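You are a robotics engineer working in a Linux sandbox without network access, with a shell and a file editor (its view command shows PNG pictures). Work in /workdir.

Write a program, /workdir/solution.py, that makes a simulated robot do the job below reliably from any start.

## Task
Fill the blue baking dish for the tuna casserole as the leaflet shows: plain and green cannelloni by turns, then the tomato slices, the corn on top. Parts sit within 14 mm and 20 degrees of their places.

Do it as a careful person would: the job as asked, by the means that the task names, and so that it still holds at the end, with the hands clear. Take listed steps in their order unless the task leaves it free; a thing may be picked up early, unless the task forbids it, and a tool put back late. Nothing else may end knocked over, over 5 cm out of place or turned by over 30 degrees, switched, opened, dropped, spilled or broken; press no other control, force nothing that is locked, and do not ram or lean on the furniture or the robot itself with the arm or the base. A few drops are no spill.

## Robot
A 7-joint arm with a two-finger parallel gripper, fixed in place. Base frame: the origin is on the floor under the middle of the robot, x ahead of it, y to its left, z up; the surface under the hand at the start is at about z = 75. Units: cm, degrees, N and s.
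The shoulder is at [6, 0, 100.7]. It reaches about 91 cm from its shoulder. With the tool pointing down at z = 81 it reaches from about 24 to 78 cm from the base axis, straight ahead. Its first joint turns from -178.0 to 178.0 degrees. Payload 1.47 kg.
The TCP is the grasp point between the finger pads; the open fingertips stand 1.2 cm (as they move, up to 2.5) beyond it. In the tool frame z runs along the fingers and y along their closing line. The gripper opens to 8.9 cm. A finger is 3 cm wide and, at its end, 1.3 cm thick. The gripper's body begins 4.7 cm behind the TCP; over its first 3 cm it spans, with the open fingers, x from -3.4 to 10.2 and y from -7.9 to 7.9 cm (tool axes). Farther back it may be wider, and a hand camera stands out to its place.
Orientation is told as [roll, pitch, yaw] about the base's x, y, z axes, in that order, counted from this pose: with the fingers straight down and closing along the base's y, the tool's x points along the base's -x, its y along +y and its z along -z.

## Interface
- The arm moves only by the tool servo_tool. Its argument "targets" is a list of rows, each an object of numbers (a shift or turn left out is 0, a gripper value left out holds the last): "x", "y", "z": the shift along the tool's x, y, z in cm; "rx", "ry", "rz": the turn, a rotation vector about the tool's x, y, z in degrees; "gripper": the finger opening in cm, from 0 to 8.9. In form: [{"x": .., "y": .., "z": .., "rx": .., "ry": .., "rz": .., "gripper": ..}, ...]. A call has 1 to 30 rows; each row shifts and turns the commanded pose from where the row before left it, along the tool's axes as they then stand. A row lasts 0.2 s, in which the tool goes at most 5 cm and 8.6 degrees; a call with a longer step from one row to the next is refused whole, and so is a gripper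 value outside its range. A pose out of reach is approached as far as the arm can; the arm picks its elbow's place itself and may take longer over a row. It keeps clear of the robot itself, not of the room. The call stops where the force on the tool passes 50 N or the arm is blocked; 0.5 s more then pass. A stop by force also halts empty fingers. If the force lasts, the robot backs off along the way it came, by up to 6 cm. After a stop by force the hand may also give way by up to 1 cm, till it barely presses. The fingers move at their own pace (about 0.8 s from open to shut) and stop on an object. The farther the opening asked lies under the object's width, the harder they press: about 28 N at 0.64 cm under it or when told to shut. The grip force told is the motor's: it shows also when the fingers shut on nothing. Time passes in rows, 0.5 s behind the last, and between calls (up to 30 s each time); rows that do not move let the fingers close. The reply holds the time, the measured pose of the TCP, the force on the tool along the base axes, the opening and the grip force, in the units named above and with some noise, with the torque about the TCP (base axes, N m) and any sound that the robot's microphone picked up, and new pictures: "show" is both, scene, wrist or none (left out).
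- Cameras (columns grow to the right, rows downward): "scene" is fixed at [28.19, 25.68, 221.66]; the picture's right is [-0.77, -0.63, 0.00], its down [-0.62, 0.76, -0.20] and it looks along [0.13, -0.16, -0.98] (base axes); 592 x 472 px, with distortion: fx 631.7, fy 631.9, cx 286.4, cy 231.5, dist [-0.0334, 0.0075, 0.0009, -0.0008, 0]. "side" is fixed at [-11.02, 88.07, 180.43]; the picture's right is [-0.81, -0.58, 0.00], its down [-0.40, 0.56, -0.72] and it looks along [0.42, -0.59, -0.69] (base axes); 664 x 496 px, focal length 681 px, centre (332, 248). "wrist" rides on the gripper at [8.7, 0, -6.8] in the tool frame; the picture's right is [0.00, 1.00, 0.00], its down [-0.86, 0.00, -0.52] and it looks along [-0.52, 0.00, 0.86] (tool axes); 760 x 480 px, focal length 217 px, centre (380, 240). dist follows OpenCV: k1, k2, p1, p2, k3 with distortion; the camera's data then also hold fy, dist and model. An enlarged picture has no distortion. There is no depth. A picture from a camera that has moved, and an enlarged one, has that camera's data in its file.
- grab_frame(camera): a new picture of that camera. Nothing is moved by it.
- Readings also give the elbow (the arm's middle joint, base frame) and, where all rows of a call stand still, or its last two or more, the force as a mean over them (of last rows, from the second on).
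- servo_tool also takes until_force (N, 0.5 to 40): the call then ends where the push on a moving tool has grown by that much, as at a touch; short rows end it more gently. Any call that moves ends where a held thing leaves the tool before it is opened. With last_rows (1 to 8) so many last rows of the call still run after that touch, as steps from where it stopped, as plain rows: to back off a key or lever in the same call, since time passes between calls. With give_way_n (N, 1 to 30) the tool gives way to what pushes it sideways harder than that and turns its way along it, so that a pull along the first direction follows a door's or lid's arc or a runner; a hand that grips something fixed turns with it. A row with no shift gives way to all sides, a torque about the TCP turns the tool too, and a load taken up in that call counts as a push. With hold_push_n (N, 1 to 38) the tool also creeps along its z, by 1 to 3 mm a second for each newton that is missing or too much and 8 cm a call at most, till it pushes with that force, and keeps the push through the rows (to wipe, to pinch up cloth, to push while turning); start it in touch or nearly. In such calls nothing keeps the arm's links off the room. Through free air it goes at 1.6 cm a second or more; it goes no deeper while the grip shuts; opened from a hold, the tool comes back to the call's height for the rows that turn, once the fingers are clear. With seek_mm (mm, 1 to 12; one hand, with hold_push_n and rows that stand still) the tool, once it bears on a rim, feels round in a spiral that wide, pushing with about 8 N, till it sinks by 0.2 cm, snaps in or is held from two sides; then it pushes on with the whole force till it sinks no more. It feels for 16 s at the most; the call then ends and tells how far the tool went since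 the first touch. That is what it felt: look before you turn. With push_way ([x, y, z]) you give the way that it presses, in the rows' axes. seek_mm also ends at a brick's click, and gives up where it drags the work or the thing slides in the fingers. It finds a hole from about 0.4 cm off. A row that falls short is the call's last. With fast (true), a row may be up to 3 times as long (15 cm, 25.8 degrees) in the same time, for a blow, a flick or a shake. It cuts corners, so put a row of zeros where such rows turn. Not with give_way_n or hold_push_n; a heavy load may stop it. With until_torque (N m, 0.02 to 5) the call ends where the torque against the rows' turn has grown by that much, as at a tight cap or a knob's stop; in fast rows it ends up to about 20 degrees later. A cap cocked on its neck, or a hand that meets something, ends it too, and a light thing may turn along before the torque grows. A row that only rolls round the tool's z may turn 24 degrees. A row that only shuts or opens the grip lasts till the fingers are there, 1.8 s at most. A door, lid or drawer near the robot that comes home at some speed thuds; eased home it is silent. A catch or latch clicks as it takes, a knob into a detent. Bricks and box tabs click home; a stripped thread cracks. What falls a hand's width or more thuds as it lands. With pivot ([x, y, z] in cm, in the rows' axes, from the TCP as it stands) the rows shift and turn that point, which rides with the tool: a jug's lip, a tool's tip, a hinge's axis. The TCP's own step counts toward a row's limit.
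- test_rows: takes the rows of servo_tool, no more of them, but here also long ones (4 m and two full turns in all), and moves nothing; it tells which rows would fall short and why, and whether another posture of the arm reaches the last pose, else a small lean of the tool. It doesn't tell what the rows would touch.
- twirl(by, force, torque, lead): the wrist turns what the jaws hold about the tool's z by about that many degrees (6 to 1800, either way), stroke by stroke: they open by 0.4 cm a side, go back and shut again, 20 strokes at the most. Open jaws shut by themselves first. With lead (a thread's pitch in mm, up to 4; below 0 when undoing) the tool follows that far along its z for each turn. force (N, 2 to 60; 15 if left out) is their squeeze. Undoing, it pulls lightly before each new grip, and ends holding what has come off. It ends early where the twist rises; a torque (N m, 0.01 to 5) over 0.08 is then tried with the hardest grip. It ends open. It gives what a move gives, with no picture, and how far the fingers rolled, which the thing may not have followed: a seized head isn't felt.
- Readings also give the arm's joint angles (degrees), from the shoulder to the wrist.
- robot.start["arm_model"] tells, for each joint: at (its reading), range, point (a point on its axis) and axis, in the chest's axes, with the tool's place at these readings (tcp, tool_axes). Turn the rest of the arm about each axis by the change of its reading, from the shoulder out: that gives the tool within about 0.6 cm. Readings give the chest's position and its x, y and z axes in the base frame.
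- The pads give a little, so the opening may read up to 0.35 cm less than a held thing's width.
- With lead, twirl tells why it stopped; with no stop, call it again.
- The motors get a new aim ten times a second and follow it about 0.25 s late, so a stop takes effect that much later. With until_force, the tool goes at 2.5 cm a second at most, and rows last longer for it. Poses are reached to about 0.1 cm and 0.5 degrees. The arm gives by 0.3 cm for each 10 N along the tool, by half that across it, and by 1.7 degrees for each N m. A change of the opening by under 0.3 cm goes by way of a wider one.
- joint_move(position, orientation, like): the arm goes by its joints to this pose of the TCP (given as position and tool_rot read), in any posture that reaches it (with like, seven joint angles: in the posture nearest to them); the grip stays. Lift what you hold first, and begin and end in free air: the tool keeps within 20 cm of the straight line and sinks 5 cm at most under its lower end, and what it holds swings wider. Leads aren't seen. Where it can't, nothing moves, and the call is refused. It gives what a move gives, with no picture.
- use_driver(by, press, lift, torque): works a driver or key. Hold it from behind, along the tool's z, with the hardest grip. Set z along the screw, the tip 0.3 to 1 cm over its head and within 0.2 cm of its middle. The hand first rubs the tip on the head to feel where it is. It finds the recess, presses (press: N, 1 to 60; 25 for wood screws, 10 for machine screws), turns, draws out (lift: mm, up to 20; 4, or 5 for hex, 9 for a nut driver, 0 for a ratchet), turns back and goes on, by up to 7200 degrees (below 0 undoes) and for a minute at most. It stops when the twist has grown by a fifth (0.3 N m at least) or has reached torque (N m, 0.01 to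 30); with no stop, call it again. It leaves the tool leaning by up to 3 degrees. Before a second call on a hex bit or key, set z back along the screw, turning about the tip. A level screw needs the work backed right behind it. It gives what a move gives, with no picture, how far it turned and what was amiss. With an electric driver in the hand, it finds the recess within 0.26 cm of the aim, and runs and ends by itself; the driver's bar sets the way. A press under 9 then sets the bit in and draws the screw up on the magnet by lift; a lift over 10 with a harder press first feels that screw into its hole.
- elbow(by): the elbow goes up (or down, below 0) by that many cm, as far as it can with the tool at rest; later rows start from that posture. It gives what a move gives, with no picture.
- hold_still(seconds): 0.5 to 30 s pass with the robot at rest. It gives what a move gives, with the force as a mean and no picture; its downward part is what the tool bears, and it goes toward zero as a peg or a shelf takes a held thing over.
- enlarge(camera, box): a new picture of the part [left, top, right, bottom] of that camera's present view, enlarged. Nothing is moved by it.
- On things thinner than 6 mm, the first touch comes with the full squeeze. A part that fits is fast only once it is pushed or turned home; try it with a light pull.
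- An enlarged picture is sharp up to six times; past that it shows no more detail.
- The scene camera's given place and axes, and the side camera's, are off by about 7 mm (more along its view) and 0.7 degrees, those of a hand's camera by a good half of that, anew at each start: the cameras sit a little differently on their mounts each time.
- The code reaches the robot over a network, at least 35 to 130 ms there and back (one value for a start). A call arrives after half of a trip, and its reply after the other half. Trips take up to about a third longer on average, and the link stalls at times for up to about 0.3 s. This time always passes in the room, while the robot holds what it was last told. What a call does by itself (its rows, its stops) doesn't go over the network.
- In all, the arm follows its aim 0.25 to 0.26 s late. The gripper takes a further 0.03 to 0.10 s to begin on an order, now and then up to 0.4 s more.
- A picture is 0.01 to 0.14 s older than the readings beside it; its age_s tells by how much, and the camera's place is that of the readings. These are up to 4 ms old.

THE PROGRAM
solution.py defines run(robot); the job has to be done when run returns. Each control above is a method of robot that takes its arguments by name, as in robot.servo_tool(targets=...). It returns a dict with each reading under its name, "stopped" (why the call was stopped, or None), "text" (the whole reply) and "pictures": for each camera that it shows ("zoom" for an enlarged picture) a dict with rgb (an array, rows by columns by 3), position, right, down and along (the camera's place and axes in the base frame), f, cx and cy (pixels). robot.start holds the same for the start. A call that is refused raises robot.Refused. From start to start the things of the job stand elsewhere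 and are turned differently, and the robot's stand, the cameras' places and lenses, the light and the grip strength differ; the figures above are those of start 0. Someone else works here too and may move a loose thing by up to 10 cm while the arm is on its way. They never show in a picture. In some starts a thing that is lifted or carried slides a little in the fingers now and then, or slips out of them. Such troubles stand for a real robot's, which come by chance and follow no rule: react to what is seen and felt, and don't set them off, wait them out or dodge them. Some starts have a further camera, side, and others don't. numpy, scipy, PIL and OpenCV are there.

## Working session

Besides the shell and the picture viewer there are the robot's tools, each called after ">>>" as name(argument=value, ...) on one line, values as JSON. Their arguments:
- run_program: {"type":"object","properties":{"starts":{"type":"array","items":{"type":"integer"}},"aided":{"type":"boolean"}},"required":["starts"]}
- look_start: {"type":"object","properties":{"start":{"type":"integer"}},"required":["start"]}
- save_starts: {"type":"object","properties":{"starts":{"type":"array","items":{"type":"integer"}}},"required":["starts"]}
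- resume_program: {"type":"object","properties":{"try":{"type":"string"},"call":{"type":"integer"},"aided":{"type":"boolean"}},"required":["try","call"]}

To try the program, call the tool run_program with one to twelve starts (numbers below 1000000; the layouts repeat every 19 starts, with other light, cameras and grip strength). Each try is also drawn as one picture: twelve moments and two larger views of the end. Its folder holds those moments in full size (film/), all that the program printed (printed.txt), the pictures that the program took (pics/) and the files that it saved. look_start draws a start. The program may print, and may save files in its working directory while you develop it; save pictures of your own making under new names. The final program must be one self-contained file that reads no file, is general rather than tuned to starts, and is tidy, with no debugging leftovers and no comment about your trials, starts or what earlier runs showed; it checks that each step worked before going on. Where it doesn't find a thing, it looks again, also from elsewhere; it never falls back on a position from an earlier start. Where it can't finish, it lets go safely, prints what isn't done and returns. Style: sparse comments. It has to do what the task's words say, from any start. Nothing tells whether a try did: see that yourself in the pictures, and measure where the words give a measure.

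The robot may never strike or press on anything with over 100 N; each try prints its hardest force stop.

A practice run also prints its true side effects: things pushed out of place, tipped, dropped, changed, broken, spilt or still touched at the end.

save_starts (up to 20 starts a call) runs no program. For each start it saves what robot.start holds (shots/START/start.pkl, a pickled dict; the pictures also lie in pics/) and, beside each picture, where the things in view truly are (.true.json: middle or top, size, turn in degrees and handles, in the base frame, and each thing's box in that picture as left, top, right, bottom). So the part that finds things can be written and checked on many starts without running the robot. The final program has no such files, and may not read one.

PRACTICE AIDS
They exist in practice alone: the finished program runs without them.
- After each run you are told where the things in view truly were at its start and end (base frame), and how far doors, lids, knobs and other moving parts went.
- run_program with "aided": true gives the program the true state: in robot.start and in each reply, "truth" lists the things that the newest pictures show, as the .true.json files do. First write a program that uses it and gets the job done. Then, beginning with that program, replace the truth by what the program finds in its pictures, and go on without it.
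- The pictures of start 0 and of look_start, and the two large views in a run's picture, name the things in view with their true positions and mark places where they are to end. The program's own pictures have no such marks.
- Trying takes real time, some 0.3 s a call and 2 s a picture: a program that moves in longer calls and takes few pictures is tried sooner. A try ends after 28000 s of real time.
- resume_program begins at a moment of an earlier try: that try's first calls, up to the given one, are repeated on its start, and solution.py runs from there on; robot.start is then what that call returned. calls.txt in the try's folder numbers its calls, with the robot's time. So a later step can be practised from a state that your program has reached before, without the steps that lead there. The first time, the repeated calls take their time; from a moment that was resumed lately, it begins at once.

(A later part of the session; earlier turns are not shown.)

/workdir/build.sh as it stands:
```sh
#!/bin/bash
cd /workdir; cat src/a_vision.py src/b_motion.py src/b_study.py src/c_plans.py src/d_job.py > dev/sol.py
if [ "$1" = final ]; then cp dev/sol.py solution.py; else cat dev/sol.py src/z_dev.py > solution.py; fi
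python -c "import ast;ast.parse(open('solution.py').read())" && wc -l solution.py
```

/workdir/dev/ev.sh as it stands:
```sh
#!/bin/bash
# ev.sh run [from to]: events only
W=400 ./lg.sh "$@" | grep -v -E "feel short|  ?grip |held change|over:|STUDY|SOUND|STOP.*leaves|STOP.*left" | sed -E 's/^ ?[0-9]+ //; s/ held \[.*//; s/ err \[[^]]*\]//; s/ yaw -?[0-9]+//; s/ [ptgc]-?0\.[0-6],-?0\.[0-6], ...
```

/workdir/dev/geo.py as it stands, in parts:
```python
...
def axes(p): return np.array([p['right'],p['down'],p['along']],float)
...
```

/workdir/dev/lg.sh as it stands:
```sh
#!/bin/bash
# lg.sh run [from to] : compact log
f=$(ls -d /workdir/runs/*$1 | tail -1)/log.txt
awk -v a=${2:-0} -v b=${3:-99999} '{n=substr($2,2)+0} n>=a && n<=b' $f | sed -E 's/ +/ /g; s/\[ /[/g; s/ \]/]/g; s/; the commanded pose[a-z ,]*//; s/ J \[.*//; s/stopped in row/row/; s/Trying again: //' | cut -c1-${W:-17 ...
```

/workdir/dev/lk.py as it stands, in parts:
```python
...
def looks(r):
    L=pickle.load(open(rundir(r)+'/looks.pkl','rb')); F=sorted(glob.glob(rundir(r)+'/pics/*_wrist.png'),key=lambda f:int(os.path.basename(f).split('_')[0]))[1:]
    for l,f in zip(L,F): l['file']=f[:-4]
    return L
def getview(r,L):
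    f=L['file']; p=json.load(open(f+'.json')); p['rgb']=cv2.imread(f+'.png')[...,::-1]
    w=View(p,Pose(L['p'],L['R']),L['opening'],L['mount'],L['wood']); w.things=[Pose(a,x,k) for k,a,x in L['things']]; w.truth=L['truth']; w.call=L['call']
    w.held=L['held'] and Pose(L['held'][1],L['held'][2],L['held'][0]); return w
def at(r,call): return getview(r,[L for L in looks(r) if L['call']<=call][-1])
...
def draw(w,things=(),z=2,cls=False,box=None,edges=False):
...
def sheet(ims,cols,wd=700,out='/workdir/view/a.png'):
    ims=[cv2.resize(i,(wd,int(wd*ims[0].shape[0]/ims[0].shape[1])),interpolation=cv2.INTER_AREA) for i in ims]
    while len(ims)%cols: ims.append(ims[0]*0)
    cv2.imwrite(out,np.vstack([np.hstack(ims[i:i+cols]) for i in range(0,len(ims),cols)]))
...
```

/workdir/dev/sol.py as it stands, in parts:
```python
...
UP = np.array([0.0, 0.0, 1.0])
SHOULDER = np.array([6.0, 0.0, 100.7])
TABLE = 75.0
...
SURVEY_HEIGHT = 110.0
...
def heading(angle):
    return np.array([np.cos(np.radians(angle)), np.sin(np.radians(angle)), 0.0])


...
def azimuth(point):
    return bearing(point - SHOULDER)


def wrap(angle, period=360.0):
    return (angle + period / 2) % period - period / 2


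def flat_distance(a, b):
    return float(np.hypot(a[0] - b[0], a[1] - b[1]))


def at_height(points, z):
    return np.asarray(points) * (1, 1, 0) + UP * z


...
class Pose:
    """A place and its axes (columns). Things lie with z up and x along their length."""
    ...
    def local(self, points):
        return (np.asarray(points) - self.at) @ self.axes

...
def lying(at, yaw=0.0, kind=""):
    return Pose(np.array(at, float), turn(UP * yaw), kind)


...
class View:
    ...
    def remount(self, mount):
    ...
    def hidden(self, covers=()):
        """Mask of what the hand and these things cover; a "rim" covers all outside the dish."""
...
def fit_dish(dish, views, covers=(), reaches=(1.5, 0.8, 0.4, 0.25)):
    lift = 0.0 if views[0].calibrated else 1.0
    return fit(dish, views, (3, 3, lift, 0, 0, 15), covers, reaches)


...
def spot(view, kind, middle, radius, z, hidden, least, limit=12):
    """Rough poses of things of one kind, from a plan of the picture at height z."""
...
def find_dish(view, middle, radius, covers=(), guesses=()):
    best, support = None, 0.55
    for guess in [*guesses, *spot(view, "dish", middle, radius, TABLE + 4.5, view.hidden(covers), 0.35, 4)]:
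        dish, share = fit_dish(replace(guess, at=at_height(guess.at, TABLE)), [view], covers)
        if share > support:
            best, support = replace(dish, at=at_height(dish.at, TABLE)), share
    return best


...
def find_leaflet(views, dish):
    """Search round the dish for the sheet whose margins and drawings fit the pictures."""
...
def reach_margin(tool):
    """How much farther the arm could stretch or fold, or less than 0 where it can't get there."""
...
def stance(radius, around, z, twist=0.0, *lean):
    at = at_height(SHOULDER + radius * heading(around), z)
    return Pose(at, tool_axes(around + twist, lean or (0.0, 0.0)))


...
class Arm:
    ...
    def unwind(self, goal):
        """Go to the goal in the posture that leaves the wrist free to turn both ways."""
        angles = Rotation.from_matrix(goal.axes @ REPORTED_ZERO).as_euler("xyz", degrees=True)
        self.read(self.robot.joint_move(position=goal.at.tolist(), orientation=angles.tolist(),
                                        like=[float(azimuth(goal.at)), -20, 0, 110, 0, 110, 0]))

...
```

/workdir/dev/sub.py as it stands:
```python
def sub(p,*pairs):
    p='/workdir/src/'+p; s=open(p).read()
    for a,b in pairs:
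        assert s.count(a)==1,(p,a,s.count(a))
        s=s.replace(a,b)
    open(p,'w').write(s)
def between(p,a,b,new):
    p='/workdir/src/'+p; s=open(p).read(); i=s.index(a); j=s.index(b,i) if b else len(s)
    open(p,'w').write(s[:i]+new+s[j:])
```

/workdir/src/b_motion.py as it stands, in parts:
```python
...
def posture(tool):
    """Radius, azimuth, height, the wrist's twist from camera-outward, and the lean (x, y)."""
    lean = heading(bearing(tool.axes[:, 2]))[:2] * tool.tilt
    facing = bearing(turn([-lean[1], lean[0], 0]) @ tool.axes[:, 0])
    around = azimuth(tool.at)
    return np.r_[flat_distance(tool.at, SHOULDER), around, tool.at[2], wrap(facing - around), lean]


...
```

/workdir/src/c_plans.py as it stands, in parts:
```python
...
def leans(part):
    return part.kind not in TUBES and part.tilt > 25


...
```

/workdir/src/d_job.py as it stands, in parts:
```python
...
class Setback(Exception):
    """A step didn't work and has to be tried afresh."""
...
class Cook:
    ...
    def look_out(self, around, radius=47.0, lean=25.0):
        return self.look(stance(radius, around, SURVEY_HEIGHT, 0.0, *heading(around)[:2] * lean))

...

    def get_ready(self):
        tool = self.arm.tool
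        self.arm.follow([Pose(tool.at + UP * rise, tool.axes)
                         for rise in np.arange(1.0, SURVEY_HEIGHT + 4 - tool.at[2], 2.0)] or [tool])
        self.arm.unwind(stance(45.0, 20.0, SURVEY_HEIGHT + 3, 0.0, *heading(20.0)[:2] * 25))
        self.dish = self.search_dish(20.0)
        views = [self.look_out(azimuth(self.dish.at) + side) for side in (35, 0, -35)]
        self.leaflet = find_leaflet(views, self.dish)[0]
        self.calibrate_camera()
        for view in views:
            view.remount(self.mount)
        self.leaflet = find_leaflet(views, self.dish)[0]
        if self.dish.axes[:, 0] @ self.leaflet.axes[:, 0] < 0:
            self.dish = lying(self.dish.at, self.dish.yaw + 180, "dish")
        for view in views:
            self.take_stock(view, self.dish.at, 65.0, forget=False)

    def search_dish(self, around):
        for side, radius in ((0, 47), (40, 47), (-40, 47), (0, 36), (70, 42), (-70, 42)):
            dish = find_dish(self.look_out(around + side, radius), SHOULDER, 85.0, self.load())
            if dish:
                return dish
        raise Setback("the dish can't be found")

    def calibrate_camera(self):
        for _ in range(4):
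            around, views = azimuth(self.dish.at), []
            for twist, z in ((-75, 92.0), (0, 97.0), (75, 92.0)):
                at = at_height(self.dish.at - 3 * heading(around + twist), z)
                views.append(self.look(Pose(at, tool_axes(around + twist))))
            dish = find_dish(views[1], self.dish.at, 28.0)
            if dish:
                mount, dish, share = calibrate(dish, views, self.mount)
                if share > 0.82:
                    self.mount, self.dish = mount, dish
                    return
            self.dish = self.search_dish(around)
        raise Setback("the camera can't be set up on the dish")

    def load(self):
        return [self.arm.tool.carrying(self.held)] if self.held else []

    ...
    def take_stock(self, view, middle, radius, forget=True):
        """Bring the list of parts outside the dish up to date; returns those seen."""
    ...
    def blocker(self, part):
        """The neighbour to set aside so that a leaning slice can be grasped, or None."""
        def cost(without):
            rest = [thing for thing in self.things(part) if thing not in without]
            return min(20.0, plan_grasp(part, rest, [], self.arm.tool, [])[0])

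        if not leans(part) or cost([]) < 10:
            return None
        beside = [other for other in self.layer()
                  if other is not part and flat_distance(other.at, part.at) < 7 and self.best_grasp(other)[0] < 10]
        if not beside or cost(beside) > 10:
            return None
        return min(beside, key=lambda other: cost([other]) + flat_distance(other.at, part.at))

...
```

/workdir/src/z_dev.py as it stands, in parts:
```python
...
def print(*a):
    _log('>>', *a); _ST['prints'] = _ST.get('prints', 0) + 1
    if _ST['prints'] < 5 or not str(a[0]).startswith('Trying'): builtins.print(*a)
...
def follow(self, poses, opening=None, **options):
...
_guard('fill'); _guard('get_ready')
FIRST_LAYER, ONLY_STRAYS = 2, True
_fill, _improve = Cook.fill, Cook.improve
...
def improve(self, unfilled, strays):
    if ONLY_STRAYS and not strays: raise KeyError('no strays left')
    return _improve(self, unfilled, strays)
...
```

View /workdir/view/a.png

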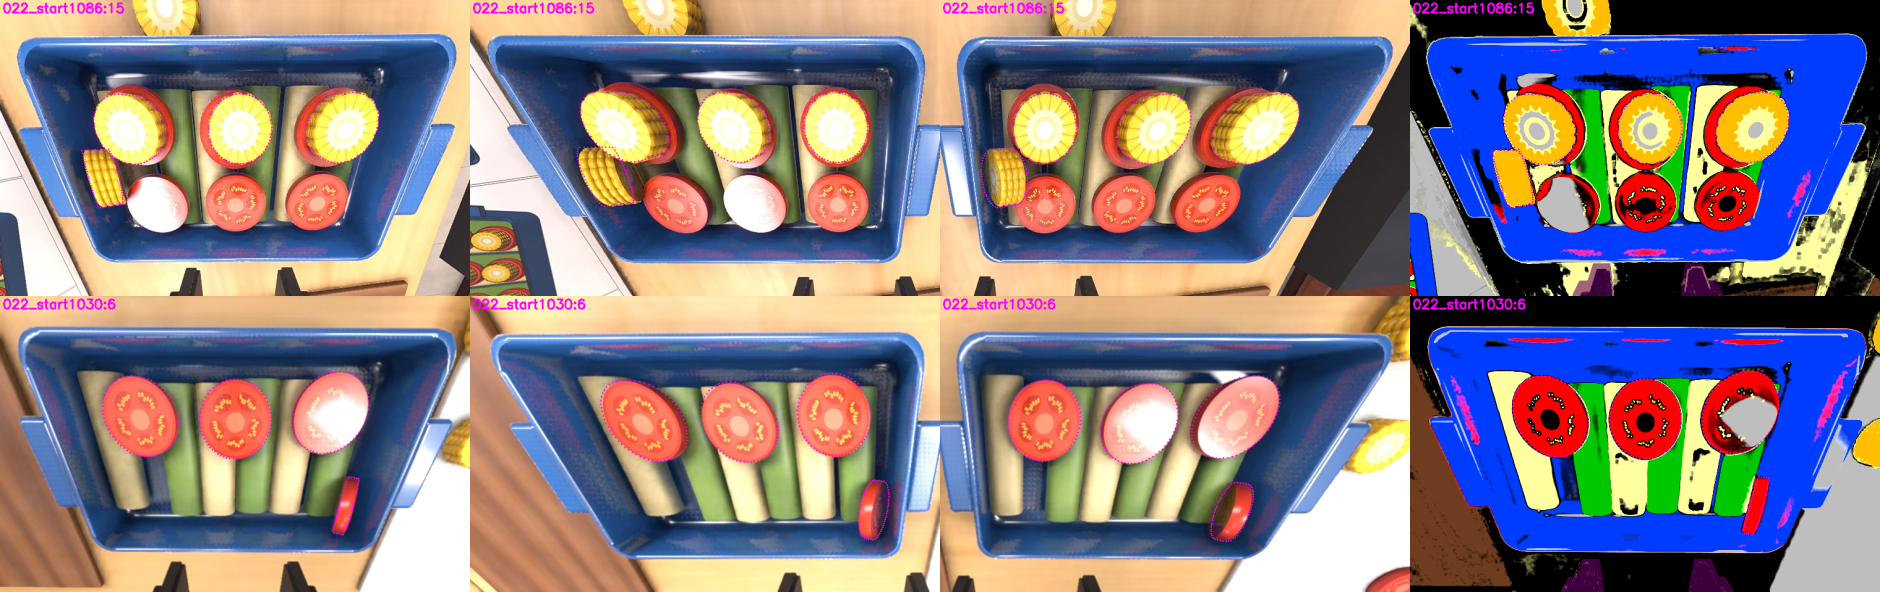

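```bash
cd /workdir/dev; cat > e.py <<'EOF'
from sub import *
sub('d_job.py',
('''        if not leans(part) or cost([]) < 10:
            return None
''','''        if not leans(part) or (present := cost([])) < 6:
            return None
'''),
('cost(beside) > 10:','cost(beside) > min(10.0, present - 2):'))
sub('z_dev.py',("    if ONLY_STRAYS and not strays: raise KeyError('no strays left')","    if ONLY_STRAYS and not strays and len(unfilled) < 2: raise KeyError('no strays left')"))
EOF
python e.py; cd ..; ./build.sh
```

```text
1810 solution.py
```

>>> resume_program(try="022_start1086", call=551, aided=true)

```text
start 1086: the program ran to its end; ended at 1452 s after 24 calls; force stops 0; side effects: none; picture: runs/026_start1086/film.png
truly, at the start (base frame, cm): blue baking dish middle [46.0, -0.4, 78.1], turned -9.0 degrees; plain cannelloni middle [42.4, 36.1, 77.2], turned -130.0 degrees; spinach cannelloni middle [57.0, 35.0, 76.9], turned -106.0 degrees; plain cannelloni middle [34.0, 27.5, 77.2], turned -88.0 degrees; spinach cannelloni middle [47.8, 27.7, 77.2], turned -87.0 degrees; plain cannelloni middle [35.8, 21.0, 77.2], turned -108.0 degrees; spinach cannelloni middle [44.7, 12.6, 76.2], turned 88.0 degrees; tomato slice middle [29.9, -20.5, 76.3], turned -43.0 degrees; corn wheel middle [48.4, -21.6, 76.7], turned 106.0 degrees; tomato slice middle [40.7, -21.6, 76.3], turned 124.0 degrees; corn wheel middle [55.7, -21.6, 76.7], turned 103.0 degrees; tomato slice middle [33.4, -29.4, 76.3], turned 144.0 degrees; corn wheel middle [52.9, -29.2, 76.7], turned 74.0 degrees; tomato slice middle [40.7, -29.4, 76.3], turned 137.0 degrees; corn wheel middle [49.5, -37.4, 76.7], turned 96.0 degrees; tomato slice middle [30.9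, -38.1, 76.3], turned -88.0 degrees
truly, at the end (base frame, cm): blue baking dish middle [46.0, -0.4, 78.1], turned -9.0 degrees; plain cannelloni middle [47.7, -0.5, 76.8], turned 171.0 degrees; spinach cannelloni middle [57.0, 35.0, 76.9], turned -106.0 degrees; plain cannelloni middle [54.5, -1.7, 76.8], turned -9.0 degrees; spinach cannelloni middle [51.0, -1.2, 76.8], turned -10.0 degrees; plain cannelloni middle [50.2, 10.4, 76.5], turned -88.0 degrees; spinach cannelloni middle [44.1, -0.4, 76.8], turned 171.0 degrees; tomato slice middle [38.8, -1.9, 76.1], turned 24.0 degrees; corn wheel middle [47.7, -30.8, 76.7], turned 102.0 degrees; tomato slice middle [40.7, -21.6, 76.3], turned 124.0 degrees; corn wheel middle [47.3, -12.2, 75.9], turned 84.0 degrees; tomato slice middle [45.6, -2.9, 78.5], turned -165.0 degrees; corn wheel middle [38.5, -2.0, 77.5], turned 107.0 degrees; tomato slice middle [53.1, -4.8, 78.5], turned -133.0 degrees; corn wheel middle [45.2, -3.2, 79.9], turned 131.0 degrees; tomato slice middle [46.4, 2.8, 78.5], turned -37.0 degrees
Giving up: Setback('the arm fell short').
Not done: cannelloni (6 places), tomato slices (6 places), corn (6 places).
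```

```bash
cd /workdir/dev; ./ev.sh 026_start1086 | head -50
```

```text
#16 SHORT [15.32 32.62 -9.25] 23 [98. -59. 92. -77. 0. 0.] joints [96 -64 -123 21 -57 93 49] [13. -27. 111.]
#18 SHORT [15.21 32.46 -8.99] 23 [98. -59. 92. -77. 0. 0.] joints [94 -63 -123 24 -56 92 50] [13. -27. 111.]
#20 SHORT [15.2 32.48 -8.99] 23 [98. -59. 92. -77. 0. 0.] joints [96 -64 -123 21 -56 93 49] [13. -27. 111.]
#23 SHORT [15.04 32.3 -8.86] 23 [98. -59. 92. -77. 0. 0.] joints [96 -64 -123 22 -56 92 49] [13. -27. 111.]
#23 >> Giving up: Setback('the arm fell short').
#25 >> Not done: cannelloni (6 places), tomato slices (6 places), corn (6 places).
#25 END cpu 10
```

```bash
cd /workdir/dev; cat lk.py | head -50; ls ../runs/026_start1086/pics | grep png; head -24 ../runs/026_start1086/calls.txt | tr '\n' ';'
```

```text
from sol import *
import pickle,json,glob,sys,os
np.set_printoptions(precision=2,suppress=True,linewidth=200)
KN={'plain':'plain','spina':'green','tomat':'tomato','corn ':'corn','blue ':'dish'}
COL={'plain':(255,255,160),'corn':(255,190,0),'green':(0,200,0),'tomato':(255,0,0),'dish':(0,60,255),'white':(190,190,190),'brown':(110,60,30)}
def rundir(r): return glob.glob(f'/workdir/runs/*{r}')[-1] if not os.path.isdir(str(r)) else r
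def looks(r):
    L=pickle.load(open(rundir(r)+'/looks.pkl','rb')); F=sorted(glob.glob(rundir(r)+'/pics/*_wrist.png'),key=lambda f:int(os.path.basename(f).split('_')[0]))[1:]
    for l,f in zip(L,F): l['file']=f[:-4]
    return L
def getview(r,L):
    f=L['file']; p=json.load(open(f+'.json')); p['rgb']=cv2.imread(f+'.png')[...,::-1]
    w=View(p,Pose(L['p'],L['R']),L['opening'],L['mount'],L['wood']); w.things=[Pose(a,x,k) for k,a,x in L['things']]; w.truth=L['truth']; w.call=L['call']
    w.held=L['held'] and Pose(L['held'][1],L['held'][2],L['held'][0]); return w
def at(r,call): return getview(r,[L for L in looks(r) if L['call']<=call][-1])
def classes(w):
    o=sum(w.maps[k][...,None]*np.array(c) for k,c in COL.items()); o=o*(1-.6*w.hand[...,None])+w.hand[...,None]*(60,0,60)
    return np.clip(o,0,255).astype(np.uint8)[...,::-1].copy()
def draw(w,things=(),z=2,cls=False,box=None,edges=False):
    im=cv2.resize(classes(w) if cls else w.rgb.astype(np.uint8)[...,::-1].copy(),None,fx=z,fy=z,interpolation=cv2.INTER_CUBIC)
    P=lambda p: tuple(np.int32(np.round((np.clip(p,-99,9999)+.5)*z-.5)))
    for t in things:
        if t.kind=='leaflet': continue
        for p in outline(w,t)[1]: cv2.circle(im,P(p),1,(255,0,255),-1)
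        if edges:
            for p in find_edges(w,t,w.hand,.25)[1]: cv2.circle(im,P(p),1,(255,255,0),-1)
    if box: im=im[box[1]*z:box[3]*z,box[0]*z:box[2]*z].copy()
    cv2.putText(im,str(w.call),(4,20),0,.7,(255,0,255),2)
    return im
def sheet(ims,cols,wd=700,out='/workdir/view/a.png'):
    ims=[cv2.resize(i,(wd,int(wd*ims[0].shape[0]/ims[0].shape[1])),interpolation=cv2.INTER_AREA) for i in ims]
    while len(ims)%cols: ims.append(ims[0]*0)
    cv2.imwrite(out,np.vstack([np.hstack(ims[i:i+cols]) for i in range(0,len(ims),cols)]))
def truths(w):
    out=[]
    for t in w.truth or []:
        k=KN.get(t['name'][:5])
        if not k: continue
        p=lying(t['centre'],t['yaw']+(90 if k in TUBES else 0),k); p.t=t
        if k=='dish': p.at[2]=75
        out.append(p)
    return out
if __name__=='__main__':
    r=sys.argv[1]; ws=[at(r,int(c)) for c in sys.argv[2:]]
    sheet([draw(w,w.things) for w in ws],min(len(ws),3 if len(ws)>4 else 2),600 if len(ws)>4 else 760)
606_wrist.png
608_wrist.png
610_wrist.png
612_wrist.png
614_wrist.png
616_wrist.png
624_wrist.png
1 1.5 s servo_tool;2 4.8 s joint_move;3 5.6 s servo_tool;4 6.4 s servo_tool;5 8.4 s servo_tool;6 9.3 s servo_tool;7 11.5 s servo_tool;8 12.3 s servo_tool;9 14.9 s servo_tool;10 15.7 s servo_tool;11 22.0 s servo_tool;12 22.7 s servo_tool;13 25.7 s servo_tool;14 26.6 s servo_tool;15 29.6 s servo_tool;16 30.4 s servo_tool;17 61.4 s servo_tool;18 62.1 s servo_tool;19 66.0 s servo_tool;20 67.6 s servo_tool;21 73.5 s servo_tool;22 74.3 s servo_tool;23 74.8 s enlarge;24 75.9 s servo_tool;
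```

```bash
cd /workdir/dev; python - <<'EOF'
from lk import *
import glob
L=pickle.load(open('../runs/026_start1086/looks.pkl','rb')); F=sorted(glob.glob('../runs/026_start1086/pics/*_wrist.png'))
ims=[]
for l,f in zip(L,F):
    l['file']=f[:-4]; w=getview('',l); d=find_dish(w,SHOULDER,85.0)
    sp=spot(w,'dish',SHOULDER,85.0,TABLE+4.5,w.hidden(),0.35,4)
    print(l['call'],posture(w.tool)[:3],'found',d and d.at,[(s.at[:2].round(),round(fit_dish(replace(s,at=at_height(s.at,TABLE)),[w])[1],2)) for s in sp])
    ims.append(draw(w,[d] if d else [],1))
ims[3]=draw(getview('',L[0]),[],1,True)
sheet(ims[:4],2,640)
EOF
```

```text
4 [ 47.    19.99 110.01] found None [(array([ 48., -58.]), 0.0), (array([89., 10.]), 0.0), (array([ 37., -65.]), 0.0), (array([84., 17.]), 0.0)]
6 [ 47.01  60.04 109.98] found None []
8 [ 47.1  -19.94 110.01] found [ 54.8  -85.29  75.  ] [(array([ 55., -85.]), 0.59), (array([90., 25.]), 0.0), (array([ 46., -78.]), 0.0), (array([-12., -78.]), 0.0)]
10 [ 47.19 -25.52 110.03] found None [(array([ 47., -81.]), 0.0), (array([91., 25.]), 0.0), (array([ 34., -81.]), 0.0), (array([51., -5.]), 0.24)]
12 [ 46.99 -60.08 109.95] found None []
14 [ 46.92 -95.3  109.96] found [ 45.9  -77.32  75.  ] [(array([ 46., -64.]), 0.73), (array([ 46., -77.]), 0.82)]
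```

View /workdir/view/a.png

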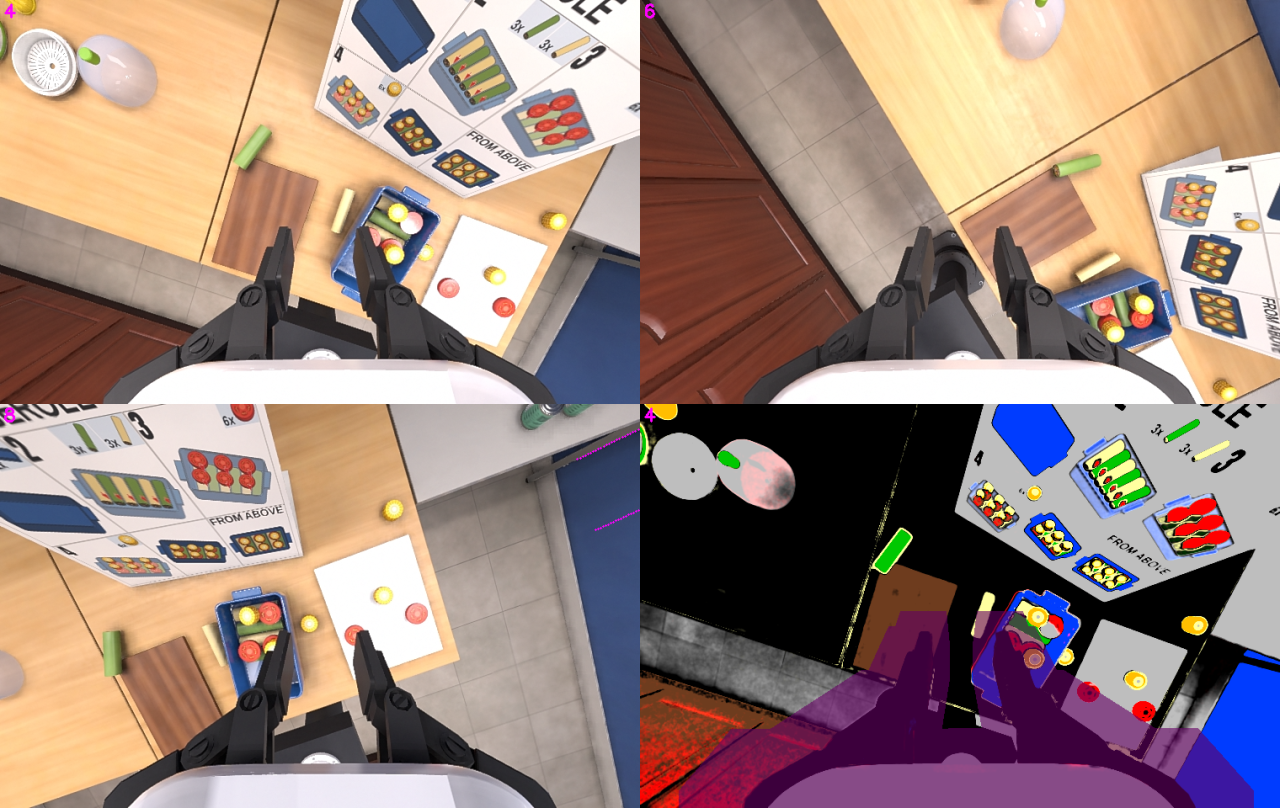

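```bash
cd /workdir/dev; cat > ev6.py <<'EOF'
from lk import *
from multiprocessing import Pool
def job(r):
    out=[]
    for l in looks(r)[:8]:
        if l['things']: 
            d=[Pose(a,x,k) for k,a,x in looks(r)[-1]['things'] if k=='dish'][0]; d0=Pose(*l['things'][0][1:]); break
        w=getview(r,l); sp=spot(w,'dish',SHOULDER,85.0,TABLE+4.5,w.hidden(),0.35,4)
        res=[fit_dish(replace(s,at=at_height(s.at,TABLE)),[w]) for s in sp]
        out.append(' '.join('%.2f@%.0f'%(s,flat_distance(p.at,SHOULDER)) for p,s in res if s>0.3) or '-')
    n=int(r.split('start')[1])
    return '%2d %s r%.0f a%.0f: %s'%(n%19,r.split('/')[-1][9:],flat_distance(d0.at,SHOULDER),azimuth(d0.at),' | '.join(out))
R=[os.path.dirname(f) for f in sorted(glob.glob('/workdir/runs/*/looks.pkl')) if os.path.basename(os.path.dirname(f))[:3] in ('009','010','012','013','014','020')]
def safe(r):
    try: return job(r)
    except Exception as e: return '99 %s %r'%(r[-12:],e)
with Pool(2) as Q: print(*sorted(Q.map(safe,R,1)),sep='\n')
EOF
python ev6.py
```

```text
 1 77 r53 a69: 0.69@53
 1 96 r54 a68: 0.72@54
 2 1047 r45 a-20: 0.84@45
 2 97 r46 a-21: 0.80@46
 3 1086 r40 a-1: 0.92@40
 3 98 r40 a-0: 0.76@40
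 3 98 r40 a0: 0.75@40
 4 1030 r49 a38: 0.91@49 0.41@51
 4 80 r49 a38: 0.97@49
 5 100 r45 a-24: 0.72@45
 6 82 r49 a58: 0.77@49
 7 83 r37 a10: 0.88@37
11 1018 r43 a-22: - | - | 0.93@43
11 1037 r44 a-25: 0.78@44
12 1095 r53 a34: 0.85@53
12 88 r54 a34: 0.92@54
14 1097 r42 a-6: 0.85@42
14 90 r43 a-6: 1.00@43
16 92 r45 a1: 1.00@45
17 93 r41 a-13: 0.31@64 | - | 0.99@41
18 94 r49 a44: 0.98@49
99 /009_start38 KeyError('file')
99 /009_start40 KeyError('file')
99 /009_start41 KeyError('file')
99 /009_start46 KeyError('file')
99 /009_start47 KeyError('file')
99 /009_start48 KeyError('file')
99 /009_start51 KeyError('file')
99 /009_start53 KeyError('file')
99 /010_start58 KeyError('file')
99 /010_start59 KeyError('file')
99 /010_start62 KeyError('file')
99 /010_start65 KeyError('file')
99 /010_start67 KeyError('file')
99 /010_start68 KeyError('file')
99 /012_start61 KeyError('file')
99 /012_start63 KeyError('file')
99 /012_start64 KeyError('file')
```

```bash
cd /workdir/dev; cat > ev7.py <<'EOF'
from lk import *
from multiprocessing import Pool
def job(r):
    L=looks(r); k=[i for i,l in enumerate(L) if l['things']][0]
    j=[i for i,l in enumerate(L) if l['mount'].any()][0]
    V=[getview(r,l) for l in L[k:k+3]]; dish=Pose(*L[k]['things'][0][1:],'dish')
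    a,s0=find_leaflet(V,dish)
    for v in V: v.remount(L[j]['mount'])
    b,s1=find_leaflet(V,dish)
    far=find_leaflet(V,replace(dish,at=dish.at+60*heading(azimuth(dish.at)+100)))
    return '%2d %s %.2f %.2f d%.1f rel %s %.0f | wrong %.2f (%.0f)'%(int(r.split('start')[1])%19,r.split('/')[-1][9:],s0,s1,flat_distance(a.at,b.at),b.local(dish.at)[:2].round(),wrap(dish.yaw-b.yaw,180),far[1],flat_distance(far[0].at,b.at))
R=[os.path.dirname(f) for f in sorted(glob.glob('/workdir/runs/*/looks.pkl')) if os.path.basename(os.path.dirname(f))[:3] in ('013','014','020')]
with Pool(2) as Q: print(*sorted(Q.map(job,R,1)),sep='\n')
EOF
python ev7.py
```

```text
 1 77 0.69 0.70 d0.5 rel [ -2. -19.] -5 | wrong 0.17 (62)
 1 96 0.61 0.61 d1.1 rel [ -2. -18.] -4 | wrong 0.19 (61)
 2 1047 0.68 0.67 d0.5 rel [ 12. -12.] 11 | wrong 0.44 (14)
 2 97 0.61 0.61 d1.1 rel [ 13. -11.] 11 | wrong 0.41 (13)
 3 1086 0.61 0.64 d0.5 rel [  8. -19.] -90 | wrong 0.43 (14)
 3 98 0.66 0.65 d0.7 rel [  8. -20.] 89 | wrong 0.44 (13)
 3 98 0.66 0.66 d0.5 rel [  8. -20.] 89 | wrong 0.43 (13)
 4 1030 0.64 0.67 d0.7 rel [  6. -16.] -1 | wrong 0.26 (21)
 4 80 0.68 0.71 d0.7 rel [  5. -15.] -1 | wrong 0.26 (22)
 5 100 0.66 0.71 d0.5 rel [  7. -15.] 3 | wrong 0.43 (14)
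 6 82 0.64 0.68 d1.0 rel [  1. -20.] -1 | wrong 0.20 (34)
 7 83 0.67 0.66 d0.5 rel [  5. -25.] 85 | wrong 0.23 (48)
11 1018 0.63 0.68 d0.5 rel [  3. -19.] 11 | wrong 0.24 (28)
11 1037 0.67 0.65 d0.5 rel [  6. -19.] 11 | wrong 0.29 (28)
12 1095 0.55 0.66 d1.1 rel [ -7. -17.] -2 | wrong 0.25 (26)
12 88 0.68 0.63 d0.7 rel [ -6. -17.] -2 | wrong 0.25 (27)
14 1097 0.59 0.62 d0.5 rel [  8. -18.] 10 | wrong 0.42 (14)
14 90 0.63 0.63 d1.0 rel [  9. -17.] 12 | wrong 0.43 (14)
16 92 0.68 0.66 d0.5 rel [  6. -15.] -7 | wrong 0.43 (13)
17 93 0.61 0.61 d0.0 rel [  1. -13.] 3 | wrong 0.23 (24)
18 94 0.69 0.70 d0.5 rel [  8. -15.] -7 | wrong 0.42 (13)
```

```bash
cd /workdir; ls shots/3 shots/3/pics; python - <<'EOF'
import json,glob,numpy as np
for n in range(19):
    T=[]
    for f in glob.glob(f'shots/{n}/pics/*.true.json'): 
        j=json.load(open(f)); T+= j if isinstance(j,list) else j.get('things',[])
    d=[t for t in T if t['name'].startswith('blue')][0]
    o={t['name'] for t in T if 'leaf' in t['name'] or 'card' in t['name']}
    l=[t for t in T if t['name'] in o]
    print(n,d['centre'][:2],d['yaw'],'az %.0f'%np.degrees(np.arctan2(d['centre'][1],d['centre'][0])),[(t['name'],t['yaw']) for t in l[:1]])
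print(d)
EOF
ls pics | head -30
```

```text
shots/3:
pics
start.pkl

shots/3/pics:
000_scene.json
000_scene.png
000_scene.true.json
000_side.json
000_side.png
000_side.true.json
000_wrist.json
000_wrist.png
000_wrist.true.json
0 [50.7, 5.5] -82.0 az 6 []
1 [27.0, 47.7] -45.0 az 60 []
2 [48.5, -14.8] -89.0 az -17 []
3 [46.0, -0.4] -9.0 az -0 []
4 [44.7, 30.0] -45.0 az 34 []
5 [47.4, -16.0] -89.0 az -19 []
6 [34.1, 40.6] -45.0 az 50 []
7 [42.5, 6.3] 180.0 az 8 []
8 [47.8, -5.4] -90.0 az -6 []
9 [37.6, 37.1] -45.0 az 45 []
10 [34.2, 41.5] -46.0 az 51 []
11 [46.4, -16.4] -91.0 az -19 []
12 [50.3, 29.0] -94.0 az 30 []
13 [32.6, 47.8] -43.0 az 56 []
14 [48.3, -5.0] -85.0 az -6 []
15 [40.1, 43.4] -108.0 az 47 []
16 [50.8, 1.0] -92.0 az 1 []
17 [46.3, -9.3] -88.0 az -11 []
18 [41.7, 34.0] -46.0 az 39 []
{'name': 'blue baking dish', 'centre': [41.7, 34.0, 78.1], 'size': [28.0, 14.8, 6.2], 'yaw': -46.0, 'tilt': 0, 'foot_top_z': [75.0, 81.2], 'box': [279, 214, 392, 321]}
```

>>> look_start(start=7)

```text
clock: 0.0
position: [43.2, -23.45, 102.28]
tool_rot: [0.0, 0.0, 0.0]
ft_force: [0.1, -0.1, 0.4]
wrist_torque: [-0.01, 0.02, -0.01]
opening: 8.89
grasp_force: 0.1
joint angles: [-35.4, -7.4, 3.0, 115.8, 0.4, 71.6, 147.4]
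elbow: [7.26, -0.51, 130.38]
chest position: [0.01, 0.01, 100.69]
chest axes: [[1.0, 0.0, 0.0], [0.0, 1.0, 0.0], [0.0, 0.0, 1.0]]
pictures: runs/027_start7/pics/000_scene.png, runs/027_start7/pics/000_wrist.png, runs/027_start7/pics/000_side.png
```

View /workdir/runs/027_start7/pics/000_scene.png

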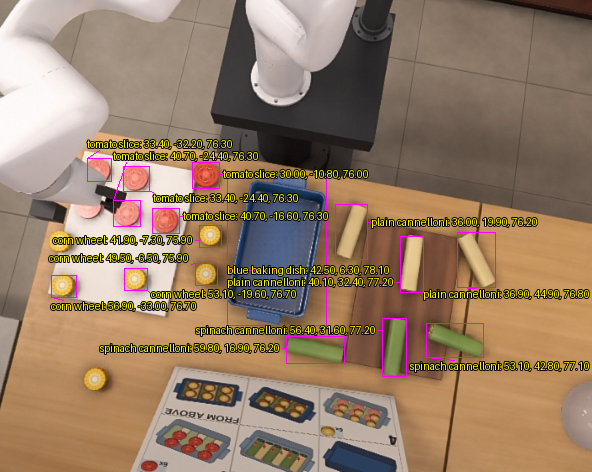

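```bash
cd /workdir/dev; cat > e.py <<'EOF'
from sub import *
sub('a_vision.py',
('''        if share > support:
            best, support''','''        if share > support and 22 < flat_distance(dish.at, SHOULDER) < 72:
            best, support'''))
between('d_job.py','    def get_ready(self):','    def calibrate_camera','''    def get_ready(self):
        tool = self.arm.tool
        self.arm.follow([Pose(tool.at + UP * rise, tool.axes)
                         for rise in np.arange(1.0, SURVEY_HEIGHT + 4 - tool.at[2], 2.0)] or [tool])
        self.arm.unwind(stance(45.0, 20.0, SURVEY_HEIGHT + 3, 0.0, *heading(20.0)[:2] * 25))
        for around, radius in ((20.0, 47.0), (-10.0, 38.0), (50.0, 43.0)):
            try:
                return self.survey(around, radius)
            except Setback as setback:
                print(f"Looking again: {setback}.")
        raise Setback("the work place can't be made out")

    def survey(self, around, radius):
        """Find the dish, the leaflet behind it and the loose parts, and set up the camera."""
        self.dish = self.search_dish(around)
        views = [self.look_out(azimuth(self.dish.at) + side, radius) for side in (35, 0, -35)]
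        self.leaflet = find_leaflet(views, self.dish)[0]
        self.calibrate_camera()
        for view in views:
            view.remount(self.mount)
        self.leaflet, score = find_leaflet(views, self.dish)
        if score < 0.48:
            raise Setback("the leaflet can't be found")
        if self.dish.axes[:, 0] @ self.leaflet.axes[:, 0] < 0:
            self.dish = lying(self.dish.at, self.dish.yaw + 180, "dish")
        for view in views:
            self.take_stock(view, self.dish.at, 65.0, forget=False)

    def search_dish(self, around):
        for side, radius in ((0, 36), (40, 36), (-40, 36), (0, 47), (40, 47), (-40, 47), (75, 40), (-75, 40)):
            dish = find_dish(self.look_out(around + side, radius), SHOULDER, 75.0, self.load())
            if dish:
                return dish
        raise Setback("the dish can't be found")

''')
sub('z_dev.py',("FIRST_LAYER, ONLY_STRAYS = 2, True","FIRST_LAYER, ONLY_STRAYS = 0, False"))
EOF
python e.py; cd ..; ./build.sh; python - <<'EOF'
import sys; sys.path.insert(0,'dev')
from sol import *
print(reach_margin(stance(36,20,110,0,*heading(20)[:2]*25)))
EOF
python -m pyflakes dev/sol.py 2>&1 | head; awk 'length>120' dev/sol.py | cut -c1-60
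```

```text
1821 solution.py
4.5613289350047275
python3.13: No module named pyflakes
            holds = [(aside, depth, 0.4 * abs(aside) + 0.8 -
```

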